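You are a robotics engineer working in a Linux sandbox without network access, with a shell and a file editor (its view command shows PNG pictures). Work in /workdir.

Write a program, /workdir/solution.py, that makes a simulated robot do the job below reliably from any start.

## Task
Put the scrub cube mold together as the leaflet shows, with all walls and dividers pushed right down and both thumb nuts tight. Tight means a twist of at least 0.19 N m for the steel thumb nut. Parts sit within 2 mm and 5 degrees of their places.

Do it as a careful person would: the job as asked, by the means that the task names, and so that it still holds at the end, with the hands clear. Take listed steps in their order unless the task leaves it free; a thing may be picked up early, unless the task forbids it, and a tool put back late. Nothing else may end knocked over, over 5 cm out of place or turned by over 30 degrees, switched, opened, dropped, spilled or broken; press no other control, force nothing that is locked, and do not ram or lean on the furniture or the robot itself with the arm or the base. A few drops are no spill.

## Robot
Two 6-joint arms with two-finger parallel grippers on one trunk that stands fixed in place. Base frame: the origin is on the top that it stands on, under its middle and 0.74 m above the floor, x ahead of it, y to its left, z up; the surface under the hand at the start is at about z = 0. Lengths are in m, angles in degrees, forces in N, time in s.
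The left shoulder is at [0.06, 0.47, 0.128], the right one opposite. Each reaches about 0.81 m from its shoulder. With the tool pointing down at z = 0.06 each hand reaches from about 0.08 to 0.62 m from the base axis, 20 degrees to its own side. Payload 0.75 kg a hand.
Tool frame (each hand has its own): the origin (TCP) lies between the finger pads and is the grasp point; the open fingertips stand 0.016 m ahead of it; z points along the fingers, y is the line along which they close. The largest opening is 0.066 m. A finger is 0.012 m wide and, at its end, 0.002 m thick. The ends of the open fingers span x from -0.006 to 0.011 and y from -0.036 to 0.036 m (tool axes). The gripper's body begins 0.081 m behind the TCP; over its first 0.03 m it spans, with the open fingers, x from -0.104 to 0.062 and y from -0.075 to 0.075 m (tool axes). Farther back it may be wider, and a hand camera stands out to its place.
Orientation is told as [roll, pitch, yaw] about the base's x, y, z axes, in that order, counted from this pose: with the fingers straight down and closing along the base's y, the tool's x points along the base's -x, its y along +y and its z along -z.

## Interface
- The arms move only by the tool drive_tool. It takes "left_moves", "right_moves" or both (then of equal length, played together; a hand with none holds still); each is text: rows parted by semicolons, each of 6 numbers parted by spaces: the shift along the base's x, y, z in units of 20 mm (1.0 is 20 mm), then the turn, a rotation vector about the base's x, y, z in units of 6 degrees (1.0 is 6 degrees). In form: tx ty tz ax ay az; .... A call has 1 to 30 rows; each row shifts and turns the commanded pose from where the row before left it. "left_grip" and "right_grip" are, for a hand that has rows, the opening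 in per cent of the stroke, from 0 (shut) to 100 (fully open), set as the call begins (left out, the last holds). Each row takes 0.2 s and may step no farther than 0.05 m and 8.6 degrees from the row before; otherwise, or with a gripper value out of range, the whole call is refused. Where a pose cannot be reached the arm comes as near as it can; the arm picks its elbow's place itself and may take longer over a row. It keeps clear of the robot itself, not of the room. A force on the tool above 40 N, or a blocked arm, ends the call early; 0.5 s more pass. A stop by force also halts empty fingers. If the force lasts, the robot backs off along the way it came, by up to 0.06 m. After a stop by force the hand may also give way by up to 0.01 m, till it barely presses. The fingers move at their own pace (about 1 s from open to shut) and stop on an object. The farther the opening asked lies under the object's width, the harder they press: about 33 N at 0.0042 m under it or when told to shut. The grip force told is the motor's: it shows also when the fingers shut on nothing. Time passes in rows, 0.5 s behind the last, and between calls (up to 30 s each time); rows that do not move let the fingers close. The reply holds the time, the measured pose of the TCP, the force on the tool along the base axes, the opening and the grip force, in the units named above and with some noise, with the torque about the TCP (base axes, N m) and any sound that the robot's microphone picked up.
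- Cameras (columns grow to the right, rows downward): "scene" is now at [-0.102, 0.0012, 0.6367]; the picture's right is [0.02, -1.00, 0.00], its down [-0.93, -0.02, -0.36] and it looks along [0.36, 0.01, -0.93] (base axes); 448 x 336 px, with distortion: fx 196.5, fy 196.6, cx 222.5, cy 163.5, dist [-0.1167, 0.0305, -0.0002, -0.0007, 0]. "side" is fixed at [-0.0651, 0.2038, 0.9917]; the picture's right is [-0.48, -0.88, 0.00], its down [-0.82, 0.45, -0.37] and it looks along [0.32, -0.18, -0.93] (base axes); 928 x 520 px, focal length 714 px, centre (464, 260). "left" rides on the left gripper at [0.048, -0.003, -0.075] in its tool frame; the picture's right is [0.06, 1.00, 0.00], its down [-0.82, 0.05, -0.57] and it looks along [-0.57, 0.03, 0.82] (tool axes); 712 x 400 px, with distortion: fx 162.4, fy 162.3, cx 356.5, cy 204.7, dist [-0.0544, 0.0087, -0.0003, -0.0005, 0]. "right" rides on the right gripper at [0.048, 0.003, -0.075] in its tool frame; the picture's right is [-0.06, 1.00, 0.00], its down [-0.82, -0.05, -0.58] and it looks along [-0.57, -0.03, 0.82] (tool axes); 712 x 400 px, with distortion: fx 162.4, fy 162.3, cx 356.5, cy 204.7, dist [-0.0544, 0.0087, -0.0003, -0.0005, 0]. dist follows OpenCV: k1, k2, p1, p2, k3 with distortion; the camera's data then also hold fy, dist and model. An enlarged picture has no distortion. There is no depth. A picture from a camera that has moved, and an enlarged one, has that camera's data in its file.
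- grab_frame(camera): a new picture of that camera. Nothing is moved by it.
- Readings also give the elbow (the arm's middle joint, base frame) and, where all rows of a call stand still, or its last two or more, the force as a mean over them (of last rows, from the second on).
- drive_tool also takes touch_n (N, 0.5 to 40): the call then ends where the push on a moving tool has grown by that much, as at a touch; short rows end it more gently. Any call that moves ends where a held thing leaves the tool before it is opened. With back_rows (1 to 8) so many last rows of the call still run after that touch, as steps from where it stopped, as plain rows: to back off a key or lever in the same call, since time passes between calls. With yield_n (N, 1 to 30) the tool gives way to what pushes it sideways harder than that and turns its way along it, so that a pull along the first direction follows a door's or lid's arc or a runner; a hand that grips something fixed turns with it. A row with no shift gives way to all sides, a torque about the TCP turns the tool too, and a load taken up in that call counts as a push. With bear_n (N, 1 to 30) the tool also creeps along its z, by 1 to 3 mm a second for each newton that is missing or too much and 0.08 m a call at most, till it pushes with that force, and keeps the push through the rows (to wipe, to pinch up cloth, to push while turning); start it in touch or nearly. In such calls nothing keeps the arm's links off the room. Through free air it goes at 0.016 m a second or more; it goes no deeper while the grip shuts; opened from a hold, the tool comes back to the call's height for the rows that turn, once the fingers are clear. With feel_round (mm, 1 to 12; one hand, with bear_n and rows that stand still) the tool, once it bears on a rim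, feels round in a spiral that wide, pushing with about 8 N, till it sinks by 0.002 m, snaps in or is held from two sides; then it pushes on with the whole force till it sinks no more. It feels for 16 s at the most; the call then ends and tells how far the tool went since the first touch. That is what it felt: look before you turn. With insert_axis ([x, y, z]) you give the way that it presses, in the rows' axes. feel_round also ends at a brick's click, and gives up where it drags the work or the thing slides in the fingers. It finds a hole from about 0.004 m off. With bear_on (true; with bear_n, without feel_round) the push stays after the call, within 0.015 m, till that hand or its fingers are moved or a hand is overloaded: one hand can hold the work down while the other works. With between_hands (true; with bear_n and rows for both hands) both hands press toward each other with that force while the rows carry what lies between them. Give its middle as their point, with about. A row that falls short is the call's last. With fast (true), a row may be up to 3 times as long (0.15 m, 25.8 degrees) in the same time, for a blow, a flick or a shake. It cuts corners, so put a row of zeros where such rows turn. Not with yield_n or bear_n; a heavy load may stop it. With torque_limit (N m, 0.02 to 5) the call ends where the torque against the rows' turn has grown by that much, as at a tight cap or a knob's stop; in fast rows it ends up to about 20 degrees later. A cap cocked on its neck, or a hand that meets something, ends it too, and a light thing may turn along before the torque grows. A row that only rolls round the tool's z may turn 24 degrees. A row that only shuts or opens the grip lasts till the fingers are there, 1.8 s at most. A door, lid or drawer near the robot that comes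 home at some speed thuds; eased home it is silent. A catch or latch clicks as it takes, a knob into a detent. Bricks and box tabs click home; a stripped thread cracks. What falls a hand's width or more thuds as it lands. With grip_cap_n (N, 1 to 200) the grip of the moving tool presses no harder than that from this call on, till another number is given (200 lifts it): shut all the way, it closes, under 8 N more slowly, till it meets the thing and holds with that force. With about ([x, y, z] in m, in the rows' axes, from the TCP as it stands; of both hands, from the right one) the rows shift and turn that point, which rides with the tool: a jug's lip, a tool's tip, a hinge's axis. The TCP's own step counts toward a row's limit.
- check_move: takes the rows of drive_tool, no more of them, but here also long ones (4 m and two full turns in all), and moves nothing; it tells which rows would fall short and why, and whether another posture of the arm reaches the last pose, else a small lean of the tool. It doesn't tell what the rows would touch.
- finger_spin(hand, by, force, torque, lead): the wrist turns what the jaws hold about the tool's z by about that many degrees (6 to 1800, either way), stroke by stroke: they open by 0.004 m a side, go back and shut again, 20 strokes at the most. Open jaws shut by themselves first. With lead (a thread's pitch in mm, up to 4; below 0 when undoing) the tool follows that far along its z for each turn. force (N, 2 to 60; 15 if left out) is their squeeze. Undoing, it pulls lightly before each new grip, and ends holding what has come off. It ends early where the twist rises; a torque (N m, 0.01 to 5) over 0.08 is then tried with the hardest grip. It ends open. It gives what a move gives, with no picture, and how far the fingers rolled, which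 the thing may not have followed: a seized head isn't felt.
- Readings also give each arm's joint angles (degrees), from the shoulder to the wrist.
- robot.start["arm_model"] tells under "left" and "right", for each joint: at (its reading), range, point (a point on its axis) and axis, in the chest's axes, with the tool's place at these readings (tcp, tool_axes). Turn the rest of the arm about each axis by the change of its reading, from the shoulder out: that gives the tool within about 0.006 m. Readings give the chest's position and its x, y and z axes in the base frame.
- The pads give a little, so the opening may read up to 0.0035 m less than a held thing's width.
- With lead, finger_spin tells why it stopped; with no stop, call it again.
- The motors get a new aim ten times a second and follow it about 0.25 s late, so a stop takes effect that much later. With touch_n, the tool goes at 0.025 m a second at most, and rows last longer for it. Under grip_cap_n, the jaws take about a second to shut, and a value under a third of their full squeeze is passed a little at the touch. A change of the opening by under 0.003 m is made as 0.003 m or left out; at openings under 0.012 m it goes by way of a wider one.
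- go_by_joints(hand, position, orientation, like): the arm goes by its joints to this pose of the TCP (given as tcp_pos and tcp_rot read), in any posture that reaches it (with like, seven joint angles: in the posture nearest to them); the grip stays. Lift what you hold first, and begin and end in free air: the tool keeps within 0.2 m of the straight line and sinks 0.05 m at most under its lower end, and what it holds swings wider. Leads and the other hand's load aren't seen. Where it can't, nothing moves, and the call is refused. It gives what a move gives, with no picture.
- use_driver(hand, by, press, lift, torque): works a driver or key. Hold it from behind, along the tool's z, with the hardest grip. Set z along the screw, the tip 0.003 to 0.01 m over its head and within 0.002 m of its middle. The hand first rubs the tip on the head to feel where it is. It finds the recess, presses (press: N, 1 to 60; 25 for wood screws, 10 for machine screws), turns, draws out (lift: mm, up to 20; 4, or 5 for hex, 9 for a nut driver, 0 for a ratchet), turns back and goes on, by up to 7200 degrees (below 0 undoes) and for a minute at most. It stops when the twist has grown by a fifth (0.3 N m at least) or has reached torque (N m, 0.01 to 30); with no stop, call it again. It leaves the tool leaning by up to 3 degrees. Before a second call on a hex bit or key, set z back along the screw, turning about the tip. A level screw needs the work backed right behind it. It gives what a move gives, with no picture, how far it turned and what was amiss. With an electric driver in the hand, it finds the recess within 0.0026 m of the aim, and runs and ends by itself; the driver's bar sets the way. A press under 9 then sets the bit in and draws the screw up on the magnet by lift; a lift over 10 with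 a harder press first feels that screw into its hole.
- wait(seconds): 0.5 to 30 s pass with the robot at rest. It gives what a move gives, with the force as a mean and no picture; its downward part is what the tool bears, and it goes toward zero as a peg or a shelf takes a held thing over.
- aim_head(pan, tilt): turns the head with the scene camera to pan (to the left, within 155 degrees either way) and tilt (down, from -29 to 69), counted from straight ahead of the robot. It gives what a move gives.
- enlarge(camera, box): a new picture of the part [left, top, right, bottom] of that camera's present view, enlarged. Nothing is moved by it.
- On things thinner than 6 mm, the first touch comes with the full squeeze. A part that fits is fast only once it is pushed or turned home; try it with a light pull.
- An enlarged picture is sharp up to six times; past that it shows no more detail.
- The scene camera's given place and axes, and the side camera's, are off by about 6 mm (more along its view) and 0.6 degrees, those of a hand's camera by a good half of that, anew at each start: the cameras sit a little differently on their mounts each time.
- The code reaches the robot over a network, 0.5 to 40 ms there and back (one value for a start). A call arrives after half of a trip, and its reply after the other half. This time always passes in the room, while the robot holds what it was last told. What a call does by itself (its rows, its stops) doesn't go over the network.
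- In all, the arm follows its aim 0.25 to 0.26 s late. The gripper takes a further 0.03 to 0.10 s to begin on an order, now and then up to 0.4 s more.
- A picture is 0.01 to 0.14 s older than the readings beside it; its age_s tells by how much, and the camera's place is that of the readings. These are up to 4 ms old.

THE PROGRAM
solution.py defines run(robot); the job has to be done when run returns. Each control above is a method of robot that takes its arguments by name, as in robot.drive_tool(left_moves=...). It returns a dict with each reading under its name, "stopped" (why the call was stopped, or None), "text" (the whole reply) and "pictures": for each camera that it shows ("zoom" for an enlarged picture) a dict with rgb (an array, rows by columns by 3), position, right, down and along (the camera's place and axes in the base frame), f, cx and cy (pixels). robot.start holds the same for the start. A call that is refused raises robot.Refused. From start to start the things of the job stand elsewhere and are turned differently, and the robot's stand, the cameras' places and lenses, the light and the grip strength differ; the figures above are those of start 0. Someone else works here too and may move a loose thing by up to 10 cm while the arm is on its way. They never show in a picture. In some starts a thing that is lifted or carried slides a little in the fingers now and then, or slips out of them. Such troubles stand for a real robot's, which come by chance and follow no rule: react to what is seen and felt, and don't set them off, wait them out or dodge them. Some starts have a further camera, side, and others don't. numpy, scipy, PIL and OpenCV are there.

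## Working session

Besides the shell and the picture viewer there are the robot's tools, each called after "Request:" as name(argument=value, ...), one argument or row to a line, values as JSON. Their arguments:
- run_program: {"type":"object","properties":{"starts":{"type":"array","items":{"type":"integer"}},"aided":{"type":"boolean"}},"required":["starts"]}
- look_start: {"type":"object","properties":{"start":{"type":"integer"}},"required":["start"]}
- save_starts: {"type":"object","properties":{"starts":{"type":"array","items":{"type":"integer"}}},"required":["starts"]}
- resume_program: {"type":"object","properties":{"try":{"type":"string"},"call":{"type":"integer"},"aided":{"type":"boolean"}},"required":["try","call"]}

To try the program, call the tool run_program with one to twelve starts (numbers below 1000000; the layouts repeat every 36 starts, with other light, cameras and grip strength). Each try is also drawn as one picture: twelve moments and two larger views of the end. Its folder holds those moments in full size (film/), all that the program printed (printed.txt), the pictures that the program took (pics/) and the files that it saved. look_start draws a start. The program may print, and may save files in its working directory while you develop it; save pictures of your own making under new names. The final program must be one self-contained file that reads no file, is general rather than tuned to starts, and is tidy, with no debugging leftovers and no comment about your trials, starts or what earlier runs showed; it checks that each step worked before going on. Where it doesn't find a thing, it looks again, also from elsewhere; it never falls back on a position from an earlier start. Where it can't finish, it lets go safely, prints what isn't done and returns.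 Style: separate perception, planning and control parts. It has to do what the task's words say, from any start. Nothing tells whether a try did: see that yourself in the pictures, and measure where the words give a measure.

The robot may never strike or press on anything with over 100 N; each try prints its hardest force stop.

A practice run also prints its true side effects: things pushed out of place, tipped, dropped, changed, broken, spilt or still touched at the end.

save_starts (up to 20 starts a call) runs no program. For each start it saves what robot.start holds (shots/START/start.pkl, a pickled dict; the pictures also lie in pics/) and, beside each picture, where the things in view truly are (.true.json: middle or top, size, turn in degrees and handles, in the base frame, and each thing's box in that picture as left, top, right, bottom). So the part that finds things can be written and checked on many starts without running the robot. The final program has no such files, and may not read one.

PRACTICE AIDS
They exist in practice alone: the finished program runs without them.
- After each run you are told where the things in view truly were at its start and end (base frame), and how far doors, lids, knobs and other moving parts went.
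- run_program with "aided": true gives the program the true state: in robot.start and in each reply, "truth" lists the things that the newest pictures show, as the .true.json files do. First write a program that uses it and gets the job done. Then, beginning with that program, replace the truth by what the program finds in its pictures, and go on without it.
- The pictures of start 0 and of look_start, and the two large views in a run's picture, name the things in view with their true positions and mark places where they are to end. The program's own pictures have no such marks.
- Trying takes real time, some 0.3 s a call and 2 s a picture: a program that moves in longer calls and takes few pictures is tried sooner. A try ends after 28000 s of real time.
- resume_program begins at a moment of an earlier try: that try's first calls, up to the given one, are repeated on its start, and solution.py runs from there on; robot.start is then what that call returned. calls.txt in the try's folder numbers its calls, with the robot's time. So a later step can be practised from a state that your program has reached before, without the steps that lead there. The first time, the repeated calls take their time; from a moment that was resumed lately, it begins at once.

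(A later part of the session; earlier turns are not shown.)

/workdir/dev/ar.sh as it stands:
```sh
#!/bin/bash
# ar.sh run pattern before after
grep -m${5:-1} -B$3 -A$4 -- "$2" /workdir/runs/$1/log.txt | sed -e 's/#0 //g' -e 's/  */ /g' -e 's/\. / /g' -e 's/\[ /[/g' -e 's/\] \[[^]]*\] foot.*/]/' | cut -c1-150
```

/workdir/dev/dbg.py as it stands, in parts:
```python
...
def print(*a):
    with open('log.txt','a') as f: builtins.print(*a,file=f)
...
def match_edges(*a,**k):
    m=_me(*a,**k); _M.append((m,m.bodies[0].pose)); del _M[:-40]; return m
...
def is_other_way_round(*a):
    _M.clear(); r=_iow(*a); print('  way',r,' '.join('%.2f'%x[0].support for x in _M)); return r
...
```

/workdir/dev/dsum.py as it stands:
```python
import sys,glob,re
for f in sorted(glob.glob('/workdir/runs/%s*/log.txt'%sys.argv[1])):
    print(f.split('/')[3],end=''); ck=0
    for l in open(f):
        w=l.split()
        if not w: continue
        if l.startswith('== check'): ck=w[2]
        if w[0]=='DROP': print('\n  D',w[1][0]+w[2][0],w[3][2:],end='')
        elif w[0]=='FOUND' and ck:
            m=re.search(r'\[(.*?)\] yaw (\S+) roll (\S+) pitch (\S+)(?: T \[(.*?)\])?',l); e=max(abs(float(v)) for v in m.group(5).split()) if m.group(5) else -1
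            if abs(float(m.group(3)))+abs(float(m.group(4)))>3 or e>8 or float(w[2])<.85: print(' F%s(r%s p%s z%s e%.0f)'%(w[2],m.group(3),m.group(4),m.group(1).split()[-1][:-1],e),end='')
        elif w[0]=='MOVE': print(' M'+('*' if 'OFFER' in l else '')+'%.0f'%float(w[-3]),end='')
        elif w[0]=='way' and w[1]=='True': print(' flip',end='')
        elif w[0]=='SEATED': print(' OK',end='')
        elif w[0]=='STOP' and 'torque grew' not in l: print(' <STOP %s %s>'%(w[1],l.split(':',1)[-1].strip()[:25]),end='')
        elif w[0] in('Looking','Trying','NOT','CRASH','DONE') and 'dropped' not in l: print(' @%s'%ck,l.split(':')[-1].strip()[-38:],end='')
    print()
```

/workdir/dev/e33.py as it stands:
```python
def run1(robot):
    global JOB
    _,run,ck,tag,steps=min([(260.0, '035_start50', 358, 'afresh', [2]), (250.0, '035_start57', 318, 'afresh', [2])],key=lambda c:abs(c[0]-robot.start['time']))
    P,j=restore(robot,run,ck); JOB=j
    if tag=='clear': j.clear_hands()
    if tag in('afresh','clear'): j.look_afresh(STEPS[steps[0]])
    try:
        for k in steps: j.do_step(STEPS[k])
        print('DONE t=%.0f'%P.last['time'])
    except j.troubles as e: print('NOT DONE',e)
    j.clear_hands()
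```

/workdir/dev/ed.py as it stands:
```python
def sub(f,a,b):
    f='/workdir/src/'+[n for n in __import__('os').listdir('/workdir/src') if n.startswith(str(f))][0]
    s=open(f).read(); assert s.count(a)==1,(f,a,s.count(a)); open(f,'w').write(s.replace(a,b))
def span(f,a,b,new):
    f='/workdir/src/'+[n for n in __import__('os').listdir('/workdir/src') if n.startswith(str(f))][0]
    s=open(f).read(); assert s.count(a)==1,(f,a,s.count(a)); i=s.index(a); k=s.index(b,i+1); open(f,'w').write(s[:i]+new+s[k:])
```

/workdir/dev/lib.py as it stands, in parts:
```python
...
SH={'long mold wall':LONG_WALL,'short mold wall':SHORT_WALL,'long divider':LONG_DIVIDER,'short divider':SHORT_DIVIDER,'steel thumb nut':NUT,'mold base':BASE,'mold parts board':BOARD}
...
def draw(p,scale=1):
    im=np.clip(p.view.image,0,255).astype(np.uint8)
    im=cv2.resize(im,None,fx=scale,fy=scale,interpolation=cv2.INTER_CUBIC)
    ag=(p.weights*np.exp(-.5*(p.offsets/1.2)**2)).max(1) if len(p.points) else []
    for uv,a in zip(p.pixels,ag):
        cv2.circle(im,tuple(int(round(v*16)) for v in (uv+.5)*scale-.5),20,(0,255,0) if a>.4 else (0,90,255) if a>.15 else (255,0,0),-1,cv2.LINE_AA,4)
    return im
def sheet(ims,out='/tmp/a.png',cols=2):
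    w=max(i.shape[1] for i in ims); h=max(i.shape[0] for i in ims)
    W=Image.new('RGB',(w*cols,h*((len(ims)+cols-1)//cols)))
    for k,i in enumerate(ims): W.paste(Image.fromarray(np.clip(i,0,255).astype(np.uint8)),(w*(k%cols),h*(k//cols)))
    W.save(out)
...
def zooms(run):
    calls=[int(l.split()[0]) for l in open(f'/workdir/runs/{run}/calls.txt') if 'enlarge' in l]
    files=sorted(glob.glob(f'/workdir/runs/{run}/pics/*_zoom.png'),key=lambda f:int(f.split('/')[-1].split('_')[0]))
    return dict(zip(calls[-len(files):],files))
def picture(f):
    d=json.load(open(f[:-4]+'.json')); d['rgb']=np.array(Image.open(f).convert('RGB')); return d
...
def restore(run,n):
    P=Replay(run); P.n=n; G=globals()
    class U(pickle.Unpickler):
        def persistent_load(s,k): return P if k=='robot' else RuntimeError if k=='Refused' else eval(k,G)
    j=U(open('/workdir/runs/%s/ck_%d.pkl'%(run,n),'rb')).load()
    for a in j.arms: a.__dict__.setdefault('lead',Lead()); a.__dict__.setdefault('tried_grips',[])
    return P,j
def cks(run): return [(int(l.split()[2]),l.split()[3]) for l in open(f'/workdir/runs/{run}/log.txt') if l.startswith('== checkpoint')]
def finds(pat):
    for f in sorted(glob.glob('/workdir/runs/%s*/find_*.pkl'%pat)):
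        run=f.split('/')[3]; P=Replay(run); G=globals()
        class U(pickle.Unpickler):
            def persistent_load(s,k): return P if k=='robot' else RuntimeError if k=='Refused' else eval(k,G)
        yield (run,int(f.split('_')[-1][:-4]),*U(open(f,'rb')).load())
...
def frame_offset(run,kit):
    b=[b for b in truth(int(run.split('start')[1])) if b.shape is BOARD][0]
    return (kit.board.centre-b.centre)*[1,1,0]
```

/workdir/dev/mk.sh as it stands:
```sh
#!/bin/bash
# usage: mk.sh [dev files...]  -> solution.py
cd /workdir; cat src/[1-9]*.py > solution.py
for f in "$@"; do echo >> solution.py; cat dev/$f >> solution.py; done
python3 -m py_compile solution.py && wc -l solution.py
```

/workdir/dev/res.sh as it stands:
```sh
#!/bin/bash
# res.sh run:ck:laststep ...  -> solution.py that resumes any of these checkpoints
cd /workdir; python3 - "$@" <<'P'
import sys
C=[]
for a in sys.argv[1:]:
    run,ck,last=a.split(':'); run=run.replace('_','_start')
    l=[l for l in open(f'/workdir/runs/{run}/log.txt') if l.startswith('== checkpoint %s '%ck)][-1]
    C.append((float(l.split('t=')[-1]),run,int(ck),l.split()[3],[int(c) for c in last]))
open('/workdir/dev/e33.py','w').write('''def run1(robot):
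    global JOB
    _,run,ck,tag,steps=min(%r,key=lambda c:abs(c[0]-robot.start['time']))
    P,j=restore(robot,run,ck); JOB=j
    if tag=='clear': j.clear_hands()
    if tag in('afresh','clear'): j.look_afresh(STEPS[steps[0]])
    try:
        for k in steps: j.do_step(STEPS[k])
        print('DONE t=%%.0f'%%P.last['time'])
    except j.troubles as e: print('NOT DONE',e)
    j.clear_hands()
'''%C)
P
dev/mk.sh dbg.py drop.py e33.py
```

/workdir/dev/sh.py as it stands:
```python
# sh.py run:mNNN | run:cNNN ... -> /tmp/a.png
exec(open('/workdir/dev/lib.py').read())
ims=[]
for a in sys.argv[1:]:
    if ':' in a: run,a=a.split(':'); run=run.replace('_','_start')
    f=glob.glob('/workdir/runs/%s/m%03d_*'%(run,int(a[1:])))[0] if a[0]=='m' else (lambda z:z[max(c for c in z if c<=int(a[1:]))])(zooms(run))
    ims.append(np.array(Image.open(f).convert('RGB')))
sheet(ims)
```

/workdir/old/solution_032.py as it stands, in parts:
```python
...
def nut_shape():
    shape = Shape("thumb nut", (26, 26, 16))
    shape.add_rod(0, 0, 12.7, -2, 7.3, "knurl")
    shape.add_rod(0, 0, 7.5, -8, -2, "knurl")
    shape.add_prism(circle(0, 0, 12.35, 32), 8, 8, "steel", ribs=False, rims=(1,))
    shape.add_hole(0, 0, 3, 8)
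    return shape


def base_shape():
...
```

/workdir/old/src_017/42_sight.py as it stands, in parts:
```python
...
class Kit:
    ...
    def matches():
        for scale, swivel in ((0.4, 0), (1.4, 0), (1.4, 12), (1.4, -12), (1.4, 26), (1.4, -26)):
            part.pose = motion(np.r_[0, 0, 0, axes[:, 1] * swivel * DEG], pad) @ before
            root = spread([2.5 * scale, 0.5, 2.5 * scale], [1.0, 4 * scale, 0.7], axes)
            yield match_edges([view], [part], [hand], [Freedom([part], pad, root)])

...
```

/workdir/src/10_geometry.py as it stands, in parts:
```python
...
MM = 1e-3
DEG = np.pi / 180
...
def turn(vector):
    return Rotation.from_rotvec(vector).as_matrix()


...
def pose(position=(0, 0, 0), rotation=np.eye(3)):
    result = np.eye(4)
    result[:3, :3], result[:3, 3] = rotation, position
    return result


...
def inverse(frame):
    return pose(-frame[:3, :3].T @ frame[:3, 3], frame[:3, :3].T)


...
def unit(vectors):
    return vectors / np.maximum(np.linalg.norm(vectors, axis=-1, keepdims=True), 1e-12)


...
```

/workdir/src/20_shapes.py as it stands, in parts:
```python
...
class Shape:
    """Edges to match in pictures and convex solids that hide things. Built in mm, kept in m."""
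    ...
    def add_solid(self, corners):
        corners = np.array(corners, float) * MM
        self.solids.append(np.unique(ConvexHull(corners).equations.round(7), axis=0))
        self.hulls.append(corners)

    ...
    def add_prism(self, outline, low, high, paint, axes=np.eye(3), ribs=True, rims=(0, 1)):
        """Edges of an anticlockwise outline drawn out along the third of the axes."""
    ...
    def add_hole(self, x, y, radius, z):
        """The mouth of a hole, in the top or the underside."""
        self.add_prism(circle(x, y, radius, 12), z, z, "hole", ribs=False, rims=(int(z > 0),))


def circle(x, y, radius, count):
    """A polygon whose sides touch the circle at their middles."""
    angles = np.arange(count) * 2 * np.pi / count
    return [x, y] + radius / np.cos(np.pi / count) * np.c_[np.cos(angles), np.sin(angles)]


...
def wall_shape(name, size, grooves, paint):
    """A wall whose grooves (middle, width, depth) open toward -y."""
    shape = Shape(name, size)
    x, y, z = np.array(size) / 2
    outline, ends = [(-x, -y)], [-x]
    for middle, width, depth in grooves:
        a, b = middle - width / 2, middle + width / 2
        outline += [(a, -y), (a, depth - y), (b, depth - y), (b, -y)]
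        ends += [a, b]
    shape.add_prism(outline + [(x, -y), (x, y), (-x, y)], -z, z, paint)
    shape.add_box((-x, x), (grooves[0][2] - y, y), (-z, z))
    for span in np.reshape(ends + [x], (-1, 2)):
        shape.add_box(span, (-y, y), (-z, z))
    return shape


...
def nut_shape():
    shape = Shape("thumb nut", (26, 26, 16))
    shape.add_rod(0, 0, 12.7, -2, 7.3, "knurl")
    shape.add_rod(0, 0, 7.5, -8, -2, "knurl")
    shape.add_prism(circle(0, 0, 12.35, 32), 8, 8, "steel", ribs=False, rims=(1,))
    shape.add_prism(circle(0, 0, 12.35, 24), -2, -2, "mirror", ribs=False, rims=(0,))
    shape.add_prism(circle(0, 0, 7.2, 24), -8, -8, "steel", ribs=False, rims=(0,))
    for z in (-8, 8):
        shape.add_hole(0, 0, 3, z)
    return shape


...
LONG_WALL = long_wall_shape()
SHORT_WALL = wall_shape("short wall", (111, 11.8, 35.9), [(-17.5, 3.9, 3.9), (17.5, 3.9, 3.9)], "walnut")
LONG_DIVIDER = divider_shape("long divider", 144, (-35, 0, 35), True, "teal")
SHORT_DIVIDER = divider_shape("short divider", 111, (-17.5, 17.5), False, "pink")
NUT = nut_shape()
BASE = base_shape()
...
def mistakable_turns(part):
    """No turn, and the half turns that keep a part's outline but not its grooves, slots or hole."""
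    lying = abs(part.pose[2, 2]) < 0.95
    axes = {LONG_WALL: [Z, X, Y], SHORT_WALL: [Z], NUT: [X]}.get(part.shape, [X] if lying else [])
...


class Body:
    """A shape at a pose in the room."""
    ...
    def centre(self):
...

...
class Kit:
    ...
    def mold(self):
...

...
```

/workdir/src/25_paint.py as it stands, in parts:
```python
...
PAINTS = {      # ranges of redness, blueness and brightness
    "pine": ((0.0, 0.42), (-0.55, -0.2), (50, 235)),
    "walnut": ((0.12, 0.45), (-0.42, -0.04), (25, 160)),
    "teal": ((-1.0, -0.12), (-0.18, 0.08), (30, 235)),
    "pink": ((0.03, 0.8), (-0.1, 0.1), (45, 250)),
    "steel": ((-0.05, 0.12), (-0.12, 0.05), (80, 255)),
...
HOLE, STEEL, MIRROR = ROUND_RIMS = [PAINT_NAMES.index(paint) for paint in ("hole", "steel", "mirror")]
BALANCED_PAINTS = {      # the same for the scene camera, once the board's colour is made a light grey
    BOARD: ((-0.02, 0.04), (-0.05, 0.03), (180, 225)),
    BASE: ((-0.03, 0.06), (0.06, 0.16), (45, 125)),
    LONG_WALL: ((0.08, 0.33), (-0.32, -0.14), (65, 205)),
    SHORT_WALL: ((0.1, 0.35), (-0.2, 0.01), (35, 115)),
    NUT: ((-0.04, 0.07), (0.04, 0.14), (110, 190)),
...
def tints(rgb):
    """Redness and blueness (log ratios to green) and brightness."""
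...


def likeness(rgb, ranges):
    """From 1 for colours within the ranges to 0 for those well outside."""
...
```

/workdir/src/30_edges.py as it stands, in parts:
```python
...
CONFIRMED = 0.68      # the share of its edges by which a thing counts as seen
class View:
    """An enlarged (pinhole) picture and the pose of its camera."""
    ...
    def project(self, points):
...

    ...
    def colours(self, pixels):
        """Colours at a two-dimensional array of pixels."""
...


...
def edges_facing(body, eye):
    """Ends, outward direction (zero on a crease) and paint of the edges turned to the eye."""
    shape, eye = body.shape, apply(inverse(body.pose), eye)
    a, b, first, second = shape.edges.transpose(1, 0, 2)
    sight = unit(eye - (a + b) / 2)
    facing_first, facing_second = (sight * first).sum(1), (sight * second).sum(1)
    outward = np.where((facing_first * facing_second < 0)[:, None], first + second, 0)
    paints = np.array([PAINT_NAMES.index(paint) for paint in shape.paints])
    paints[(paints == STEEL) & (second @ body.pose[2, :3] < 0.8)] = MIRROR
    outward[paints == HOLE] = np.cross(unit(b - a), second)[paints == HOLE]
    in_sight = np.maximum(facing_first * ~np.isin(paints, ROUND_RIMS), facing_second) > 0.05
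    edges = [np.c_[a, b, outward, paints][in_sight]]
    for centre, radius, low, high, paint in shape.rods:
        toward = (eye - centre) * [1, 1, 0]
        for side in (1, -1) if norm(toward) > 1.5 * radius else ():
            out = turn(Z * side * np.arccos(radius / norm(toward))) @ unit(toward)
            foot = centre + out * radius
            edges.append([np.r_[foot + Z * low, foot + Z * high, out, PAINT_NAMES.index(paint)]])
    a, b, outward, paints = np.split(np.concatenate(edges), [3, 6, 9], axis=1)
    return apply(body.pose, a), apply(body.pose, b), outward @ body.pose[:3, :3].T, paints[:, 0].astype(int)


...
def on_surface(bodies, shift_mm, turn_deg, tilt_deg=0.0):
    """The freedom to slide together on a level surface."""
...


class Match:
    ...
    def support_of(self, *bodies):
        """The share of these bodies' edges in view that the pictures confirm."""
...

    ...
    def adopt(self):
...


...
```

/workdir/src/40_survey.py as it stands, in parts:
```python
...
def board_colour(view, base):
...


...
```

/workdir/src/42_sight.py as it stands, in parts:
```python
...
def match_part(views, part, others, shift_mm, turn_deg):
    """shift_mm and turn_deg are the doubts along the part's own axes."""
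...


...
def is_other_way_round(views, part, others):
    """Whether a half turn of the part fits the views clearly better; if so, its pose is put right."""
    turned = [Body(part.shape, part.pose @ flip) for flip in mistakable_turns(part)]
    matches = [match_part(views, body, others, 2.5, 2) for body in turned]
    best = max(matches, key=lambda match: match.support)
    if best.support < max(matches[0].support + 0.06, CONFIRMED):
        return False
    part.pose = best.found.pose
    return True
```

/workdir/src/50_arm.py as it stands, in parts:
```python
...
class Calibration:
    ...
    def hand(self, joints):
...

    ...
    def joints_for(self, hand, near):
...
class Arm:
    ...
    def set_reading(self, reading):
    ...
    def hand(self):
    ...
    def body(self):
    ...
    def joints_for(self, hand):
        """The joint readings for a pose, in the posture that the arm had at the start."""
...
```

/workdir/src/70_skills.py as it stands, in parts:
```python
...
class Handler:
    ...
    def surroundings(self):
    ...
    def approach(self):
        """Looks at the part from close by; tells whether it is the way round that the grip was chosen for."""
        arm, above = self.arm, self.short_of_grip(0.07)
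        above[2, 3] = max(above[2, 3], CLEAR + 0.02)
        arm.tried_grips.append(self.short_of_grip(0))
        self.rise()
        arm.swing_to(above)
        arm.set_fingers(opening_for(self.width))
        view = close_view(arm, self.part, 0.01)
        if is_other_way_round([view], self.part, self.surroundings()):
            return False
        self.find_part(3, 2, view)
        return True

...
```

```bash
cd /workdir; dev/ar.sh 036_start50 "not seen on its stud" 22 0; echo; dev/ar.sh 037_start57 "nut is not where" 8 22
```

```text
== checkpoint 403 thumb nut t=266
MOVE thumb nut right [stand up] from [397 161 17.] yaw 0 roll 180 pitch 0 OFFER cost 8.1 lean 0
 way True 0.64 0.87
== checkpoint 406 thumb nut t=288
MOVE thumb nut left [194 94.] from [397 162 13.] yaw -0 roll -1 pitch 1 cost 0.4 lean 0
 way False 0.91 0.80
 #9 part [-0.48 0.07 1.20 | 0.44 0.14 0.00] 0.76 0.76 54
 #10 part [0.37 -0.04 1.60 | 0.41 0.17 0.00] 0.74 0.75 52
 #11 part [-0.40 -0.14 1.81 | -0.50 0.17 -0.00] 0.76 0.76 54
 #12 part [-0.04 0.32 1.62 | 0.50 0.18 0.00] 0.73 0.73 52
 #13 hold [1.01 1.85 -4.74 | 4.74 -2.74 0.00] 0.79 0.80 0.80 0.84 33
 carr [-3.60 -2.45 28.67 | -0.03 5.78 -0.12] c426 F3,-5,-0.1 #13 0.84 v1 0.97 T [-6.3 -4.1 11.4]
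 hold [-2.33 0.07 4.57 | -0.82 -5.90 14.81] w 0.0241 stretch 0.425 [69 8 102 5 65 125.]
== checkpoint 427 lower t=310
 lowe 0 [-2.31 -1.11 20.39 | 0.28 0.76 -0.23] c428 F5,-11,-0.4 #14 0.84 v1 0.97 T [-5.9 -3.1 11.4]
 lowe 0 [-1.73 -1.18 8.13 | -0.36 -0.05 0.14] c432 F0,-0,3.4 #15 0.83 v1 0.98 T [-4.7 -3.8 11.5]
 #16 hold [-0.04 0.07 0.19 | 0.07 0.01 0.01] 0.79 0.78 0.76 0.56 0.79 0.77 0.66 0.62 36
 lowe 0 [-1.14 -1.04 1.89 | -0.23 -0.09 0.00] c436 F0,-2,4.4 #16 0.79 v1 0.97 T [-5.4 -2.9 10.9]
 lowered t=316
== checkpoint 436 tighten t=316
 nut_ [-0.99 -1.01 1.87 | -0.25 -0.09 -0.17] c439 F2,-2,-1.3 #16 0.79 v1 0.93 T [-30.4 -19.9 -56.1]
 #17 part FAILED [0.00 0.00 0.00 | 0.00 0.00 0.00] 0.19 0.25 47
Looking afresh: the thumb nut is not seen on its stud.

 hand [0.03 2.77 14.42] [-0.31 -0.32] base [259.99 83.58 10.4 ] 90.4
 TIGHT [0.22 0.08 0.31] base [259.99 83.58 10.4 ] 90.4
 insp [0.21 -0.46 0.26 | 0.09 0.24 0.02] c502 F6,-11,1.9 0.99 v1 0.93 T [-3.3 -9.6 -0.7]
 SEATED #25 0.96 v3 [0.07 0.43 -0.15 | -0.22 0.35 0.00] [-0.07 -0.23] T [-3.1 -10.5 -0.3]
== checkpoint 504 thumb nut t=419
MOVE thumb nut left [194 101.] from [407 51 22.] yaw 95 roll -90 pitch 0 OFFER cost 6.6 lean 0
 way False 0.31 0.33
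 #26 part FAILED [0.00 0.00 0.00 | 0.00 0.00 0.00] 0.31 0.33 4
Looking afresh: the thumb nut is not where it was.
== checkpoint 509 clear t=428
== checkpoint 513 afresh t=434
SURVEY thumb nut 1 c518..543 rest 0.93 0.92 0.77 0.77 0.74
 FOUND #29 0.95 [406 50 24.] yaw 89 roll -90 pitch -0 T [-2.9 -10.1 -1.5]
 TRUE [([0.403, 0.04, 0.022], -90.0, 90), ([0.323, 0.057, 0.073], -11.0, 0)]
== checkpoint 543 thumb nut t=434
MOVE thumb nut right [stand up] from [406 50 24.] yaw 89 roll -90 pitch -0 OFFER cost 8.5 lean 0
 way False 0.84 0.57
== checkpoint 555 handover t=455
 way False 0.96 0.31
 #36 part [0.90 0.94 0.37 | -1.50 -0.02 -0.00] 0.96 38
 #38 part [0.33 0.50 -0.07 | 0.78 0.21 0.21] 0.78 0.75 37
 #39 part [0.32 0.36 0.01 | 0.45 -0.13 -0.13] 0.76 0.76 36
 handed
== checkpoint 579 clear t=489
== checkpoint 587 thumb nut t=507
MOVE thumb nut left [194 101.] from [124 51 8.] yaw 91 roll 0 pitch 0 cost 0.1 lean 0
 way False 1.00 0.42
 carr [-0.31 -0.41 32.90 | -0.00 0.03 4.76] c600 F4,-13,0.7 0.99 v1 0.93 T [-4.1 -9.5 0.4]
 hold [-0.04 -0.05 -2.73 | -0.14 0.30 -44.99] w 0.0245 stretch 0.440 [70 12 98 -1 72 71.]
== checkpoint 601 lower t=522
 lowe 0 [-0.02 -0.14 19.42 | 0.06 -0.18 0.08] c602 F1,-1,3.2 0.97 v1 #43 0.94 T [-3.8 -9.9 0.1]
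```

```bash
cd /workdir; python3 dev/sh.py 036_50:c406 m9 037_57:m26 m36 m39 m33
```

```text
(no output)
```

View /tmp/a.png

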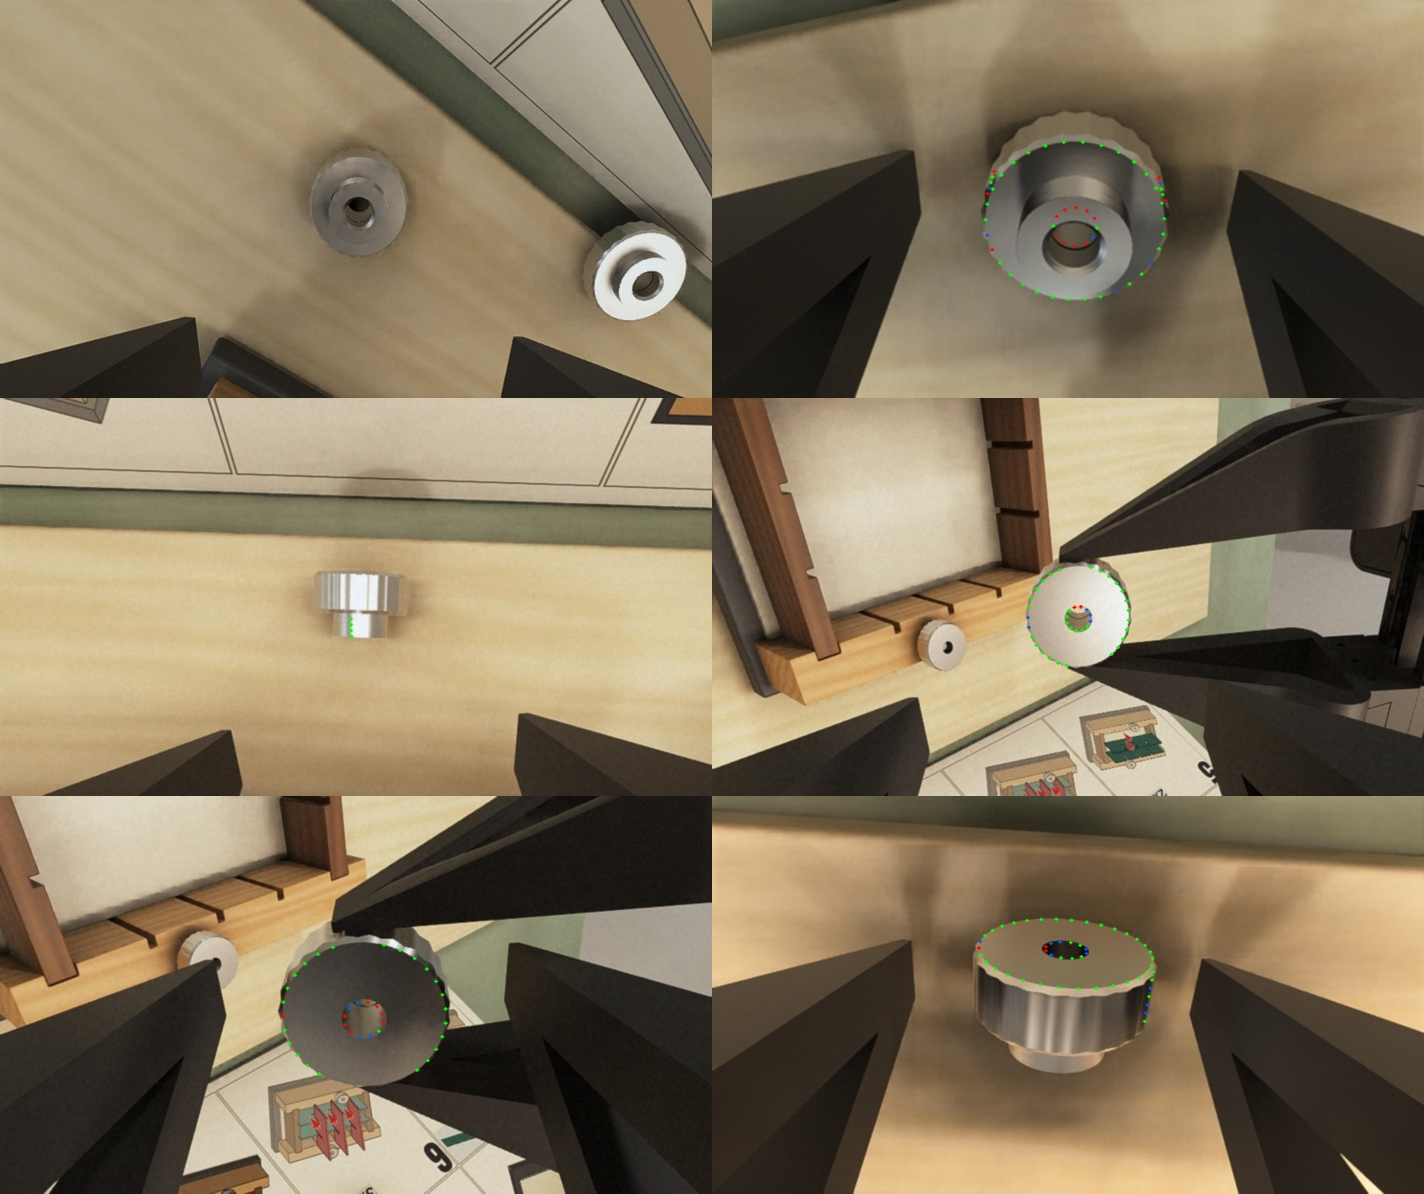

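```bash
cd /workdir; cat > /tmp/t10.py <<'E'
exec(open('/workdir/dev/lib.py').read())
run='036_start50'; P,j=restore(run,403); a=j.arms[0]; z=zooms(run); print([c for c in z if 403<c<425])
nut=min((p for p in j.kit.loose if p.shape is NUT),key=lambda p:abs(p.centre[1]-.16))
def view(c):
    v=View(picture(z[c])); a.joints=a.joints_for(v.pose@inverse(a.told_mount)); a.set_reading(v.pose@inverse(a.told_mount)); v.pose=a.hand@a.mount; return v
V=[view(c) for c in z if 403<c<413]
def ring(r,zz):
    s=Shape('r',(26,26,16)); s.add_prism(circle(0,0,r,24),zz,zz,'mirror',ribs=False,rims=(0,)); s.add_solid([(*p,q) for p in circle(0,0,7,10) for q in (-7.5,-2)]); return s
ims=[]
for v in V:
    b=Body(ring(12.35,-2),nut.pose); m=match_part([v],b,[],[3,3,.5],.1); m.adopt(); print(m.support,b.centre/MM)
    for zz,rs in ((-2,np.arange(11.8,13.2,.2)),(-8,np.arange(6.6,8,.2)),(-8,np.arange(2.8,4.6,.2))):
        print('  ',zz,' '.join('%.1f:%.2f'%(r,match_part([v],Body(ring(r,zz),b.pose),[],.2,.1).support) for r in rs))
E
python3 /tmp/t10.py
```

```text
[406, 409, 411, 413, 415, 417, 419, 423]
0.8849442387605224 [396.55 161.75  17.05]
   -2 11.8:0.60 12.0:0.81 12.2:0.84 12.4:0.87 12.6:0.82 12.8:0.77 13.0:0.67
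   -8 6.6:0.07 6.8:0.13 7.0:0.35 7.2:0.54 7.4:0.69 7.6:0.74 7.8:0.68 8.0:0.50
   -8 2.8:0.71 3.0:0.71 3.2:0.72 3.4:0.74 3.6:0.98 3.8:0.91 4.0:0.83 4.2:0.85 4.4:0.77
0.917032125041624 [396.18 161.76  16.99]
   -2 11.8:0.64 12.0:0.89 12.2:0.92 12.4:0.91 12.6:0.89 12.8:0.81 13.0:0.59
   -8 6.6:0.09 6.8:0.31 7.0:0.46 7.2:0.82 7.4:0.85 7.6:0.81 7.8:0.54 8.0:0.46
   -8 2.8:0.65 3.0:0.77 3.2:0.88 3.4:0.92 3.6:0.99 3.8:0.73 4.0:0.82 4.2:0.81 4.4:0.70
1.0 [396.06 161.52  16.54]
   -2 11.8:0.57 12.0:0.98 12.2:1.00 12.4:1.00 12.6:0.95 12.8:0.87 13.0:0.59
   -8 6.6:0.04 6.8:0.12 7.0:0.32 7.2:0.56 7.4:0.75 7.6:0.85 7.8:0.70 8.0:0.44
   -8 2.8:0.58 3.0:0.74 3.2:0.97 3.4:0.92 3.6:0.94 3.8:0.79 4.0:0.95 4.2:0.95 4.4:0.83
```

```bash
cd /workdir; cat > /tmp/e.py <<'E'
exec(open('/workdir/dev/ed.py').read())
span(20,'    shape.add_prism(circle(0, 0, 12.35, 24)','    return shape','''    shape.add_hole(0, 0, 3, 8)
    for radius, z in ((12.3, -2), (7.45, -8), (3.4, -8)):
        shape.add_prism(circle(0, 0, radius, 24), z, z, "mirror", ribs=False, rims=(0,))
''')
span(30,'    paints[(paints == STEEL)','    edges = [np.c_[a, b, outward','''    upward = second @ body.pose[2, :3]
    paints[(paints == STEEL) & (upward < 0.8)] = MIRROR
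    outward[paints == HOLE] = np.cross(unit(b - a), second)[paints == HOLE]
    unseen_from_aside = (paints == HOLE) | (paints == MIRROR) & (upward < -0.8)
    in_sight = np.maximum(facing_first * ~unseen_from_aside, facing_second) > 0.05
''')
E
python3 /tmp/e.py; cat >> /tmp/t10.py <<'E'
for v in V: print([round(match_part([v],Body(NUT,nut.pose@f),[],2.5,2).support,2) for f in mistakable_turns(nut)])
E
python3 /tmp/t10.py | tail -3
(python3 dev/t_find.py 034 > /tmp/o1 &  python3 dev/t_find.py 035 301 305 323 340 374 408 427 504 > /tmp/o2; wait); cat /tmp/o1 /tmp/o2 | tr -d '\n' | sed 's/start/\n/g; s/  */ /g; s/\[[^][]*\]//g; s/yaw [-0-9]* //g' | cut -c1-200
```

```text
[0.74, 0.87]
[0.89, 0.9]
[0.86, 0.89]

50 302 20s [(, 180), (, 0)] 0.97 0.92 0.70 0.67 0.67 0.65 0.97  tilt 180 160 0.92  tilt 0 92
51 305 16s [(, 0), (, 0)] 0.97 0.94 0.76 0.70 0.69 0.68 0.97  tilt 0 114 0.94  tilt 0 126
55 302 19s [(, 0), (, 180)] 0.97 0.93 0.72 0.71 0.69 0.68 0.93  tilt 180 134 0.97  tilt 0 113
56 320 16s [(, 180), (, 0)] 1.00 0.95 0.87 0.82 0.81 0.81 0.95  tilt 180 161 1.00  tilt 0 90
57 302 15s [(, 0), (, 0)] 0.99 0.99 0.89 0.89 0.83 0.82 0.99  tilt 0 123 0.99  tilt 0 120
60 301 17s [(, 180), (, 180)] 0.93 0.93 0.74 0.71 0.71 0.71 0.93  tilt 180 153 0.93  tilt 179 80
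51 305 19s [(, 0), (, 180)] 0.97 0.97 0.85 0.75 0.75 0.66 0.97  tilt 0 127 0.85  tilt 180 128
51 340 17s [(, 0), (, 180)] 0.98 0.98 0.81 0.69 0.69 0.66 0.98  tilt 0 127 0.81  tilt 175 100
55 374 17s [(, 0), (, 180)] 0.99 0.97 0.96 0.80 0.79 0.75 0.99  tilt 0 125 0.96  tilt 178 72
56 301 21s [(, 90), (, 0)] 0.98 0.98 0.80 0.79 0.78 0.77 0.98  tilt 0 123 0.80  tilt 91 117
56 427 17s [(, 90), (, 0)] 0.98 0.74 0.74 0.74 0.72 0.72 0.74  tilt 90 102 0.98  tilt 0 121
57 323 17s [(, 90), (, 0)] 0.99 0.99 0.96 0.96 0.78 0.77 0.96  tilt 89 164 0.99  tilt 0 124
57 408 15s [(, 90), (, 180)] 0.95 0.94 0.86 0.74 0.74 0.72 0.95  tilt 89 165 0.86  tilt 180 137
57 504 15s [(, 90), (, 180)] 0.94 0.92 0.89 0.88 0.88 0.87 0.89  tilt 179 170 0.94  tilt 90 161
```

```bash
cd /workdir; cat >> /tmp/t10.py <<'E'
for v in V: print([(lambda m:(round(m.score),m.count,round(m.support*m.count),(m.found.centre/MM).round()))(match_part([v],Body(NUT,nut.pose@f),[],2.5,2)) for f in mistakable_turns(nut)])
E
python3 /tmp/t10.py | tail -3
```

```text
[(15, 76, 56, array([397., 162.,  18.])), (13, 44, 38, array([397., 162.,  13.]))]
[(27, 80, 71, array([396., 162.,  16.])), (14, 50, 45, array([397., 162.,  12.]))]
[(29, 86, 74, array([396., 162.,  16.])), (13, 52, 46, array([396., 161.,  10.]))]
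```

```bash
cd /workdir; cat > /tmp/e.py <<'E'
exec(open('/workdir/dev/ed.py').read())
sub(42,'if best.support < max(matches[0].support + 0.06, CONFIRMED):','if best.support < max(matches[0].support + 0.06, CONFIRMED) or best.score < matches[0].score:')
E
python3 /tmp/e.py; dev/res.sh 035_50:358:2
```

```text
2263 solution.py
```

Request:
resume_program(
  try="035_start50",
  call=358,
  aided=true,
)

```text
start 50: the program ran to its end; ended at 730 s after 411 calls; force stops 0; side effects: none; picture: runs/038_start50/film.png
truly, at the start (base frame, m): long mold wall middle [0.382, 0.307, 0.029], turned -90.0 degrees; short mold wall middle [0.257, 0.307, 0.027], turned -90.0 degrees; long divider middle [0.341, -0.15, 0.031], turned -90.0 degrees; long mold wall middle [0.32, 0.307, 0.029], turned -90.0 degrees; short mold wall middle [0.164, 0.302, 0.027], turned -134.0 degrees; long divider middle [0.386, -0.15, 0.031], turned -90.0 degrees; short divider middle [0.208, -0.15, 0.031], turned -90.0 degrees; short divider middle [0.253, -0.15, 0.031], turned -90.0 degrees; short divider middle [0.296, -0.15, 0.031], turned -90.0 degrees; steel thumb nut middle [0.389, 0.053, 0.017], turned -167.0 degrees; steel thumb nut middle [0.397, 0.118, 0.017], turned 93.0 degrees; mold base middle [0.257, 0.075, 0.043], turned -90.0 degrees; mold parts board middle [0.287, 0.075, 0.011], turned -90.0 degrees; mold leaflet middle [0.528, 0.049, 0.133], turned -91.0 degrees
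truly, at the end (base frame, m): long mold wall middle [0.187, 0.083, 0.045], turned 93.0 degrees; short mold wall middle [0.254, 0.012, 0.047], turned -177.0 degrees; long divider middle [0.342, -0.149, 0.031], turned -90.0 degrees; long mold wall middle [0.313, 0.089, 0.045], turned -87.0 degrees; short mold wall middle [0.247, 0.16, 0.047], turned 3.0 degrees; long divider middle [0.387, -0.149, 0.031], turned -90.0 degrees; short divider middle [0.208, -0.149, 0.031], turned -90.0 degrees; short divider middle [0.253, -0.149, 0.031], turned -90.0 degrees; short divider middle [0.295, -0.149, 0.031], turned -90.0 degrees; steel thumb nut middle [0.317, 0.072, 0.073], turned -103.0 degrees; steel thumb nut middle [0.184, 0.1, 0.073], turned -161.0 degrees
```

```bash
cd /workdir; python3 dev/dsum.py 038 | cut -c1-700; dev/ar.sh 038_start50 "handover" 4 9 2
```

```text
038_start50 F0.90(r-180 p-0 z17 e3) F0.91(r180 p0 z17 e5) M*8 M0 OK M*9 flip M12 flip M*15 flip M18 flip M*16 flip M24 @575 the thumb nut is not seen on its stud. F0.95(r-178 p-0 z73 e3) M*1 OK @690 DONE t=724
 #9 part [-0.05 -0.49 -0.14 | 0.03 -0.31 0.00] 0.79 0.78 76
 #10 part [-0.36 0.59 0.03 | -0.09 -0.01 0.00] 0.77 0.77 76
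 #11 part [0.35 -0.01 0.14 | -0.09 -0.09 0.00] 0.79 0.78 76
 #12 part [-0.08 -0.24 0.00 | 0.09 -0.11 0.00] 0.80 0.79 76
== checkpoint 417 handover t=294
 way False 0.94 0.49
 #13 part [-1.77 1.78 0.65 | 0.40 -0.01 0.69] 0.94 48
 #16 part [0.17 0.12 0.58 | -0.72 -0.01 -0.02] 0.78 0.78 38
 handed
== checkpoint 440 clear t=331
== checkpoint 448 thumb nut t=349
MOVE thumb nut left [194 94.] from [124 48 10.] yaw 61 roll -0 pitch -0 cost 0.1 lean 0
 way False 0.94 0.48
 carr [1.66 0.16 32.03 | -0.37 -0.38 0.08] c461 F4,-12,-0.5 0.98 v1 0.97 T [-4.8 -1.3 -0.1]
--
== checkpoint 612 thumb nut t=512
MOVE thumb nut left [324 59.] from [325 58 73.] yaw 89 roll -178 pitch -0 OFFER cost 1.0 lean 0
 way False 0.80 1.00
 #46 part [-0.08 0.38 -0.23 | 0.31 1.44 0.00] 0.80 0.80 72
== checkpoint 620 handover t=532
 way False 0.92 0.46
 #49 part [-0.22 2.30 0.00 | -0.19 0.70 1.77] 0.92 50
 handed
 carr [0.23 -2.09 33.17 | 0.64 -0.04 -0.02] c649 F0,-0,3.1 0.98 v1 0.99 T [-4.9 -1.2 -0.8]
 hold [-0.84 -0.01 -0.01 | -0.01 0.47 0.00] w 0.0241 stretch 0.518 [58 27 74 1 78 -125.]
== checkpoint 650 lower t=579
 lowe 0 [-1.27 -0.01 20.07 | 0.04 -0.02 -0.17] c651 F0,-2,4.2 0.99 v1 0.94 T [-4.8 -1 -0.9]
 lowe 0 [-0.17 0.13 11.74 | -0.15 0.06 0.15] c656 F1,-1,5.3 #53 0.99 v1 0.95 T [-3.6 -0.9 -0.6]
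 lowe 0 [-0.29 0.42 8.82 | -0.17 0.04 -0.06] c661 F2,-3,3.8 0.97 v1 0.93 T [-3.9 -1.4 -0.7]
```

```bash
cd /workdir; cat > /tmp/e.py <<'E'
exec(open('/workdir/dev/ed.py').read())
sub(42,' or best.score < matches[0].score:',':')
sub(70,'if is_other_way_round([view], self.part, self.surroundings()):','if self.part.shape is not NUT and is_other_way_round([view], self.part, self.surroundings()):')
E
python3 /tmp/e.py; cat > /tmp/t11.py <<'E'
exec(open('/workdir/dev/lib.py').read())
ims=[]
for run in ('035_start50','035_start55','035_start60','035_start51'):
    out=[]; C=[c for c,t in cks(run) if t=='afresh']
    for n in C[-9::2]:
        P,j=restore(run,n); s=j.survey; kit=j.kit; z=[c for c in P.z if c>n][1]
        v=View(picture(P.z[z])); v.pose=v.pose@s.correction; mold=kit.mold()
        m=match_edges([v],mold,[],[on_surface(mold,6,3)])
        out.append('%d: %.2f (%s)'%(n,m.support,' '.join('%.2f'%m.support_of(*[b for b in mold if b.shape is sh]) for sh in (BASE,LONG_WALL,SHORT_WALL,LONG_DIVIDER))))
    print(run,' '.join(out)); ims.append(draw(m.probes[0],1.5))
sheet(ims[:2])
E
python3 /tmp/t11.py
```

```text
035_start50 411: 0.97 (0.89 0.99 1.00 0.00) 572: 0.88 (0.77 0.95 0.80 0.00) 760: 0.95 (0.80 0.98 0.98 0.97) 1005: 0.79 (0.68 0.83 0.59 0.85) 1260: 0.67 (0.68 0.60 0.63 0.77)
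035_start55 515: 0.98 (0.98 0.97 0.99 0.00) 570: 0.98 (0.97 0.97 0.99 0.00) 753: 0.98 (0.97 0.98 0.99 0.00) 1032: 0.78 (0.83 0.86 0.96 0.56) 1580: 0.63 (0.74 0.70 0.60 0.42)
035_start60 711: 0.93 (0.97 0.95 0.86 0.00) 972: 0.79 (0.98 0.85 0.93 0.58) 1238: 0.75 (0.85 0.85 0.84 0.53) 1597: 0.75 (1.00 0.83 0.89 0.44) 1721: 0.74 (0.99 0.83 0.89 0.43)
035_start51 1156: 0.96 (0.98 0.96 0.99 0.93) 1304: 0.94 (0.96 0.92 0.93 0.97) 1560: 0.93 (0.85 0.92 0.90 0.96) 1906: 0.93 (0.94 0.94 0.96 0.89) 1967: 0.92 (0.93 0.92 0.95 0.89)
```

View /tmp/a.png

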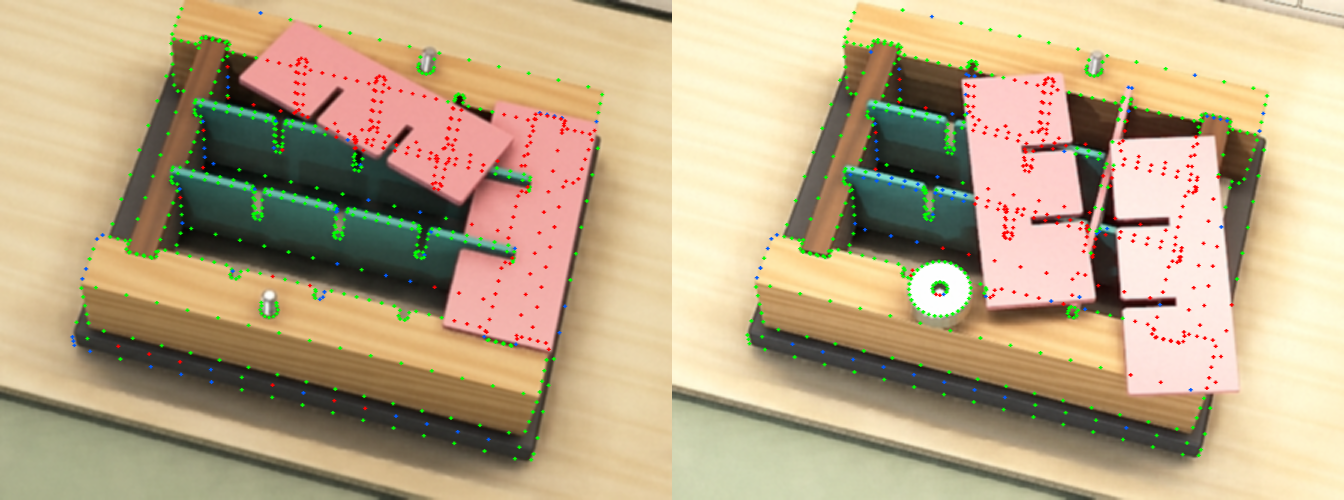

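```bash
cd /workdir; cat > /tmp/t12.py <<'E'
exec(open('/workdir/dev/lib.py').read())
seen=set()
for run,n,s,kit,shape,count,hints,views,ov,T in finds('035'):
    if not shape.thin: continue
    off=frame_offset(run,kit)
    for t in T:
        k=(run,tuple(np.round(t['centre'],2)))
        if SH.get(t['name']) is shape and t['tilt']>40 and k not in seen:
            seen.add(k); p=t['centre']+off+turn(Z*t['yaw']*DEG)@X*(.008 if shape is SHORT_DIVIDER else .017); o=[]
            for v in [ov,*views][:2]:
                c=v.colours(v.project(p)[0][None,None])[0,0]; b=(c+20)/(board_colour(v,kit.base)+20)*220-20
                o.append('%s %.2f %s %.2f'%(tints(b),likeness(b,BALANCED_PAINTS[shape])**4,tints(c),likeness(c,PAINTS[shape.paints[0]])))
            if shape is SHORT_DIVIDER or '1.00 [' not in o[0]: print(run[9:],n,shape.name[:5],t['tilt'],' | '.join(o))
E
python3 /tmp/t12.py | sed 's/  */ /g'
```

```text
50 1012 short 80 [ 0.19 0.23 215.48] 0.00 [ 0.35 -0.02 188.54] 1.00 | [ 0.12 0.22 226.34] 0.00 [ 0.25 -0.01 169.36] 1.00
50 516 long 51 [ -0.81 0.2 132.64] 0.21 [ -0.64 -0.08 106.25] 1.00 | [ -0.5 0.13 145.9 ] 1.00 [ -0.36 -0.08 108.15] 1.00
50 516 long 92 [ -0.82 0.2 173. ] 0.09 [ -0.66 -0.08 139.5 ] 1.00 | [ -0.84 0.15 165. ] 0.31 [ -0.71 -0.06 120.72] 1.00
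50 577 long 56 [ -0.84 0.21 130.72] 0.05 [ -0.69 -0.09 103.02] 1.00 | [ -0.44 0.12 157.32] 1.00 [ -0.31 -0.09 122.34] 1.00
50 577 long 89 [ -0.82 0.22 175.1 ] 0.02 [ -0.67 -0.08 139.19] 1.00 | [ -0.84 0.15 164.24] 0.35 [ -0.71 -0.07 125.29] 1.00
51 1126 long 88 [ -0.76 0.16 160.18] 0.92 [ -0.62 -0.09 131.23] 1.00 | [ -0.04 -0.03 195.17] 0.00 [ 0.13 -0.29 192.66] 0.00
51 1309 short 90 [ 0.11 0.22 216.13] 0.00 [ 0.25 -0.04 186.61] 1.00 | [ 0.12 0.02 34.58] 0.00 [ 0.29 -0.23 35.35] 0.08
51 1567 short 93 [ 0.21 0.31 202.14] 0.00 [ 0.35 -0.03 169.24] 1.00 | [ 0.06 0.03 35.37] 0.00 [ 0.23 -0.22 32.6 ] 0.12
51 1834 short 90 [ 0.1 0.22 216.55] 0.00 [ 0.24 -0.04 186.43] 1.00 | [ 0.09 0.18 93.76] 0.00 [ 0.25 -0.07 90.24] 1.00
51 705 long 90 [ -0.8 0.18 167.61] 0.51 [ -0.66 -0.08 136.88] 1.00 | [ -0.72 0.12 165.1 ] 0.92 [ -0.56 -0.1 164.19] 1.00
51 946 long 98 [ -0.68 0.24 177.63] 0.00 [ -0.56 -0.09 139.43] 1.00 | [ 0.06 -0.12 187.22] 0.00 [ 0.23 -0.37 185.5 ] 0.00
55 1037 short 90 [ 0.08 0.21 212.64] 0.00 [ 0.18 -0.01 223.78] 1.00 | [ 0.13 0.22 216.66] 0.00 [ 0.24 -0.01 214. ] 1.00
55 1153 short 90 [ 0.18 0.18 185.67] 0.00 [ 0.28 -0.03 198.16] 1.00 | [ 0.07 0.19 207.27] 0.00 [ 0.19 -0. 223.45] 1.00
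55 1153 short 90 [ 0.1 0.19 207.42] 0.00 [ 0.2 -0.01 220.11] 1.00 | [ 0.07 0.18 206.93] 0.00 [ 0.19 -0.01 223.12] 1.00
55 760 long 90 [ -0.57 0.18 171.74] 0.38 [ -0.47 -0.08 172.26] 1.00 | [ 0.2 -0.05 70.37] 0.00 [ 0.31 -0.28 67.42] 0.00
56 1023 long 90 [ -0.67 0.2 168.5 ] 0.25 [ -0.54 -0.08 156.79] 1.00 | [ 0.07 0.06 28.06] 0.00 [ 0.17 -0.17 25.19] 0.00
56 1076 short 90 [ 0.21 0.26 198.28] 0.01 [ 0.34 -0.01 192.17] 1.00 | [ 0.2 0.23 197.95] 0.01 [ 0.29 -0.01 182.53] 1.00
56 1218 short 90 [ 0.02 0.26 240.73] 0.00 [ 0.14 -0.03 228.34] 1.00 | [ 0.14 0.23 215.62] 0.00 [ 0.22 0. 213.95] 1.00
56 1375 short 96 [ 0.02 0.26 242.25] 0.00 [ 0.15 -0.01 228.68] 1.00 | [ 0.12 0.22 211.07] 0.00 [ 0.23 0.01 210.81] 1.00
56 1827 short 90 [ 0.07 0.25 232.73] 0.00 [ 0.19 -0.02 220.36] 1.00 | [ 0.12 0.23 209.15] 0.00 [ 0.24 0.02 197.98] 1.00
56 1827 short 97 [ 0.23 0.27 196.49] 0.02 [ 0.35 -0. 187.53] 1.00 | [ 0.2 0.22 190.77] 0.02 [ 0.32 0.01 181.49] 1.00
56 2347 short 90 [ 0.27 0.27 194.08] 0.12 [ 0.39 -0.02 184.55] 1.00 | [ 0.27 0.22 184.7 ] 0.86 [ 0.36 -0.02 178.94] 1.00
56 2347 short 75 [ 0.28 0.27 183.51] 0.26 [ 0.39 -0.02 174.5 ] 1.00 | [ 0.23 0.23 192.52] 0.15 [ 0.32 -0.01 186.04] 1.00
56 2565 short 90 [ 0.25 0.26 190.35] 0.16 [ 0.39 -0.01 181.98] 1.00 | [ 0.24 0.24 185.86] 0.31 [ 0.33 -0.01 202.07] 1.00
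56 717 long 90 [ -0.66 0.18 171.4 ] 0.41 [ -0.54 -0.07 160.83] 1.00 | [ 0.16 -0.01 55.66] 0.00 [ 0.26 -0.24 52.61] 0.00
56 760 long 91 [ -0.76 0.18 161.94] 0.65 [ -0.64 -0.09 150.81] 1.00 | [ -0.76 0.14 159.42] 1.00 [ -0.67 -0.08 136.84] 1.00
57 1092 long 89 [ -0.77 0.18 169.92] 0.51 [ -0.63 -0.09 128.27] 1.00 | [ -0.73 0.17 173.41] 0.41 [ -0.58 -0.1 164.19] 1.00
57 1156 long 90 [ -0.82 0.22 155.55] 0.05 [ -0.68 -0.11 111.31] 1.00 | [-0.34 0.13 40.27] 0.93 [-0.18 -0.17 33.6 ] 1.00
57 1218 long 93 [ -0.79 0.17 163.05] 0.72 [ -0.65 -0.1 123.16] 1.00 | [ -0.75 0.15 166.53] 0.87 [ -0.6 -0.11 133.84] 1.00
57 1429 short 88 [ 0.22 0.21 193.35] 0.09 [ 0.38 -0.05 155.29] 1.00 | [ 0.2 -0.02 80.79] 0.00 [ 0.35 -0.29 76.15] 0.01
57 1572 short 90 [ 0.04 0.2 224.98] 0.00 [ 0.2 -0.06 178.72] 1.00 | [ 0.09 0.04 45.49] 0.00 [ 0.24 -0.23 40.27] 0.08
57 1711 short 90 [ 0.06 0.2 223.5 ] 0.00 [ 0.23 -0.03 178.22] 1.00 | [ 0.13 0.23 218.85] 0.00 [ 0.28 -0.04 198.95] 1.00
57 1848 short 82 [ 0.21 0.23 197.44] 0.02 [ 0.37 -0.04 156.35] 1.00 | [ 0.27 0.22 123.08] 0.98 [ 0.43 -0.05 111.66] 1.00
60 1117 short 90 [ 0.06 0.24 212.56] 0.00 [ 0.18 -0.01 224.22] 1.00 | [ 0.07 0.22 206.82] 0.00 [ 0.16 -0.03 225.11] 1.00
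60 1245 short 95 [ 0.19 0.3 201.68] 0.00 [ 0.32 -0.01 204.43] 1.00 | [ 0.15 0.21 166.58] 0.00 [ 0.28 -0.02 175.07] 1.00
60 589 long 78 [ -0.81 0.17 139.4 ] 0.75 [ -0.7 -0.07 141. ] 1.00 | [ -0.09 0.04 172.18] 0.00 [ 0.03 -0.21 168.01] 0.05
60 718 long 89 [ -0.81 0.18 168.58] 0.43 [ -0.69 -0.05 169.58] 1.00 | [ -0.76 0.17 163.7 ] 0.78 [ -0.68 -0.08 173.81] 1.00
60 789 long 95 [ -0.84 0.18 162.8 ] 0.29 [ -0.72 -0.06 163.76] 1.00 | [ -0.75 0.15 164.71] 0.92 [ -0.63 -0.08 163.23] 1.00
```

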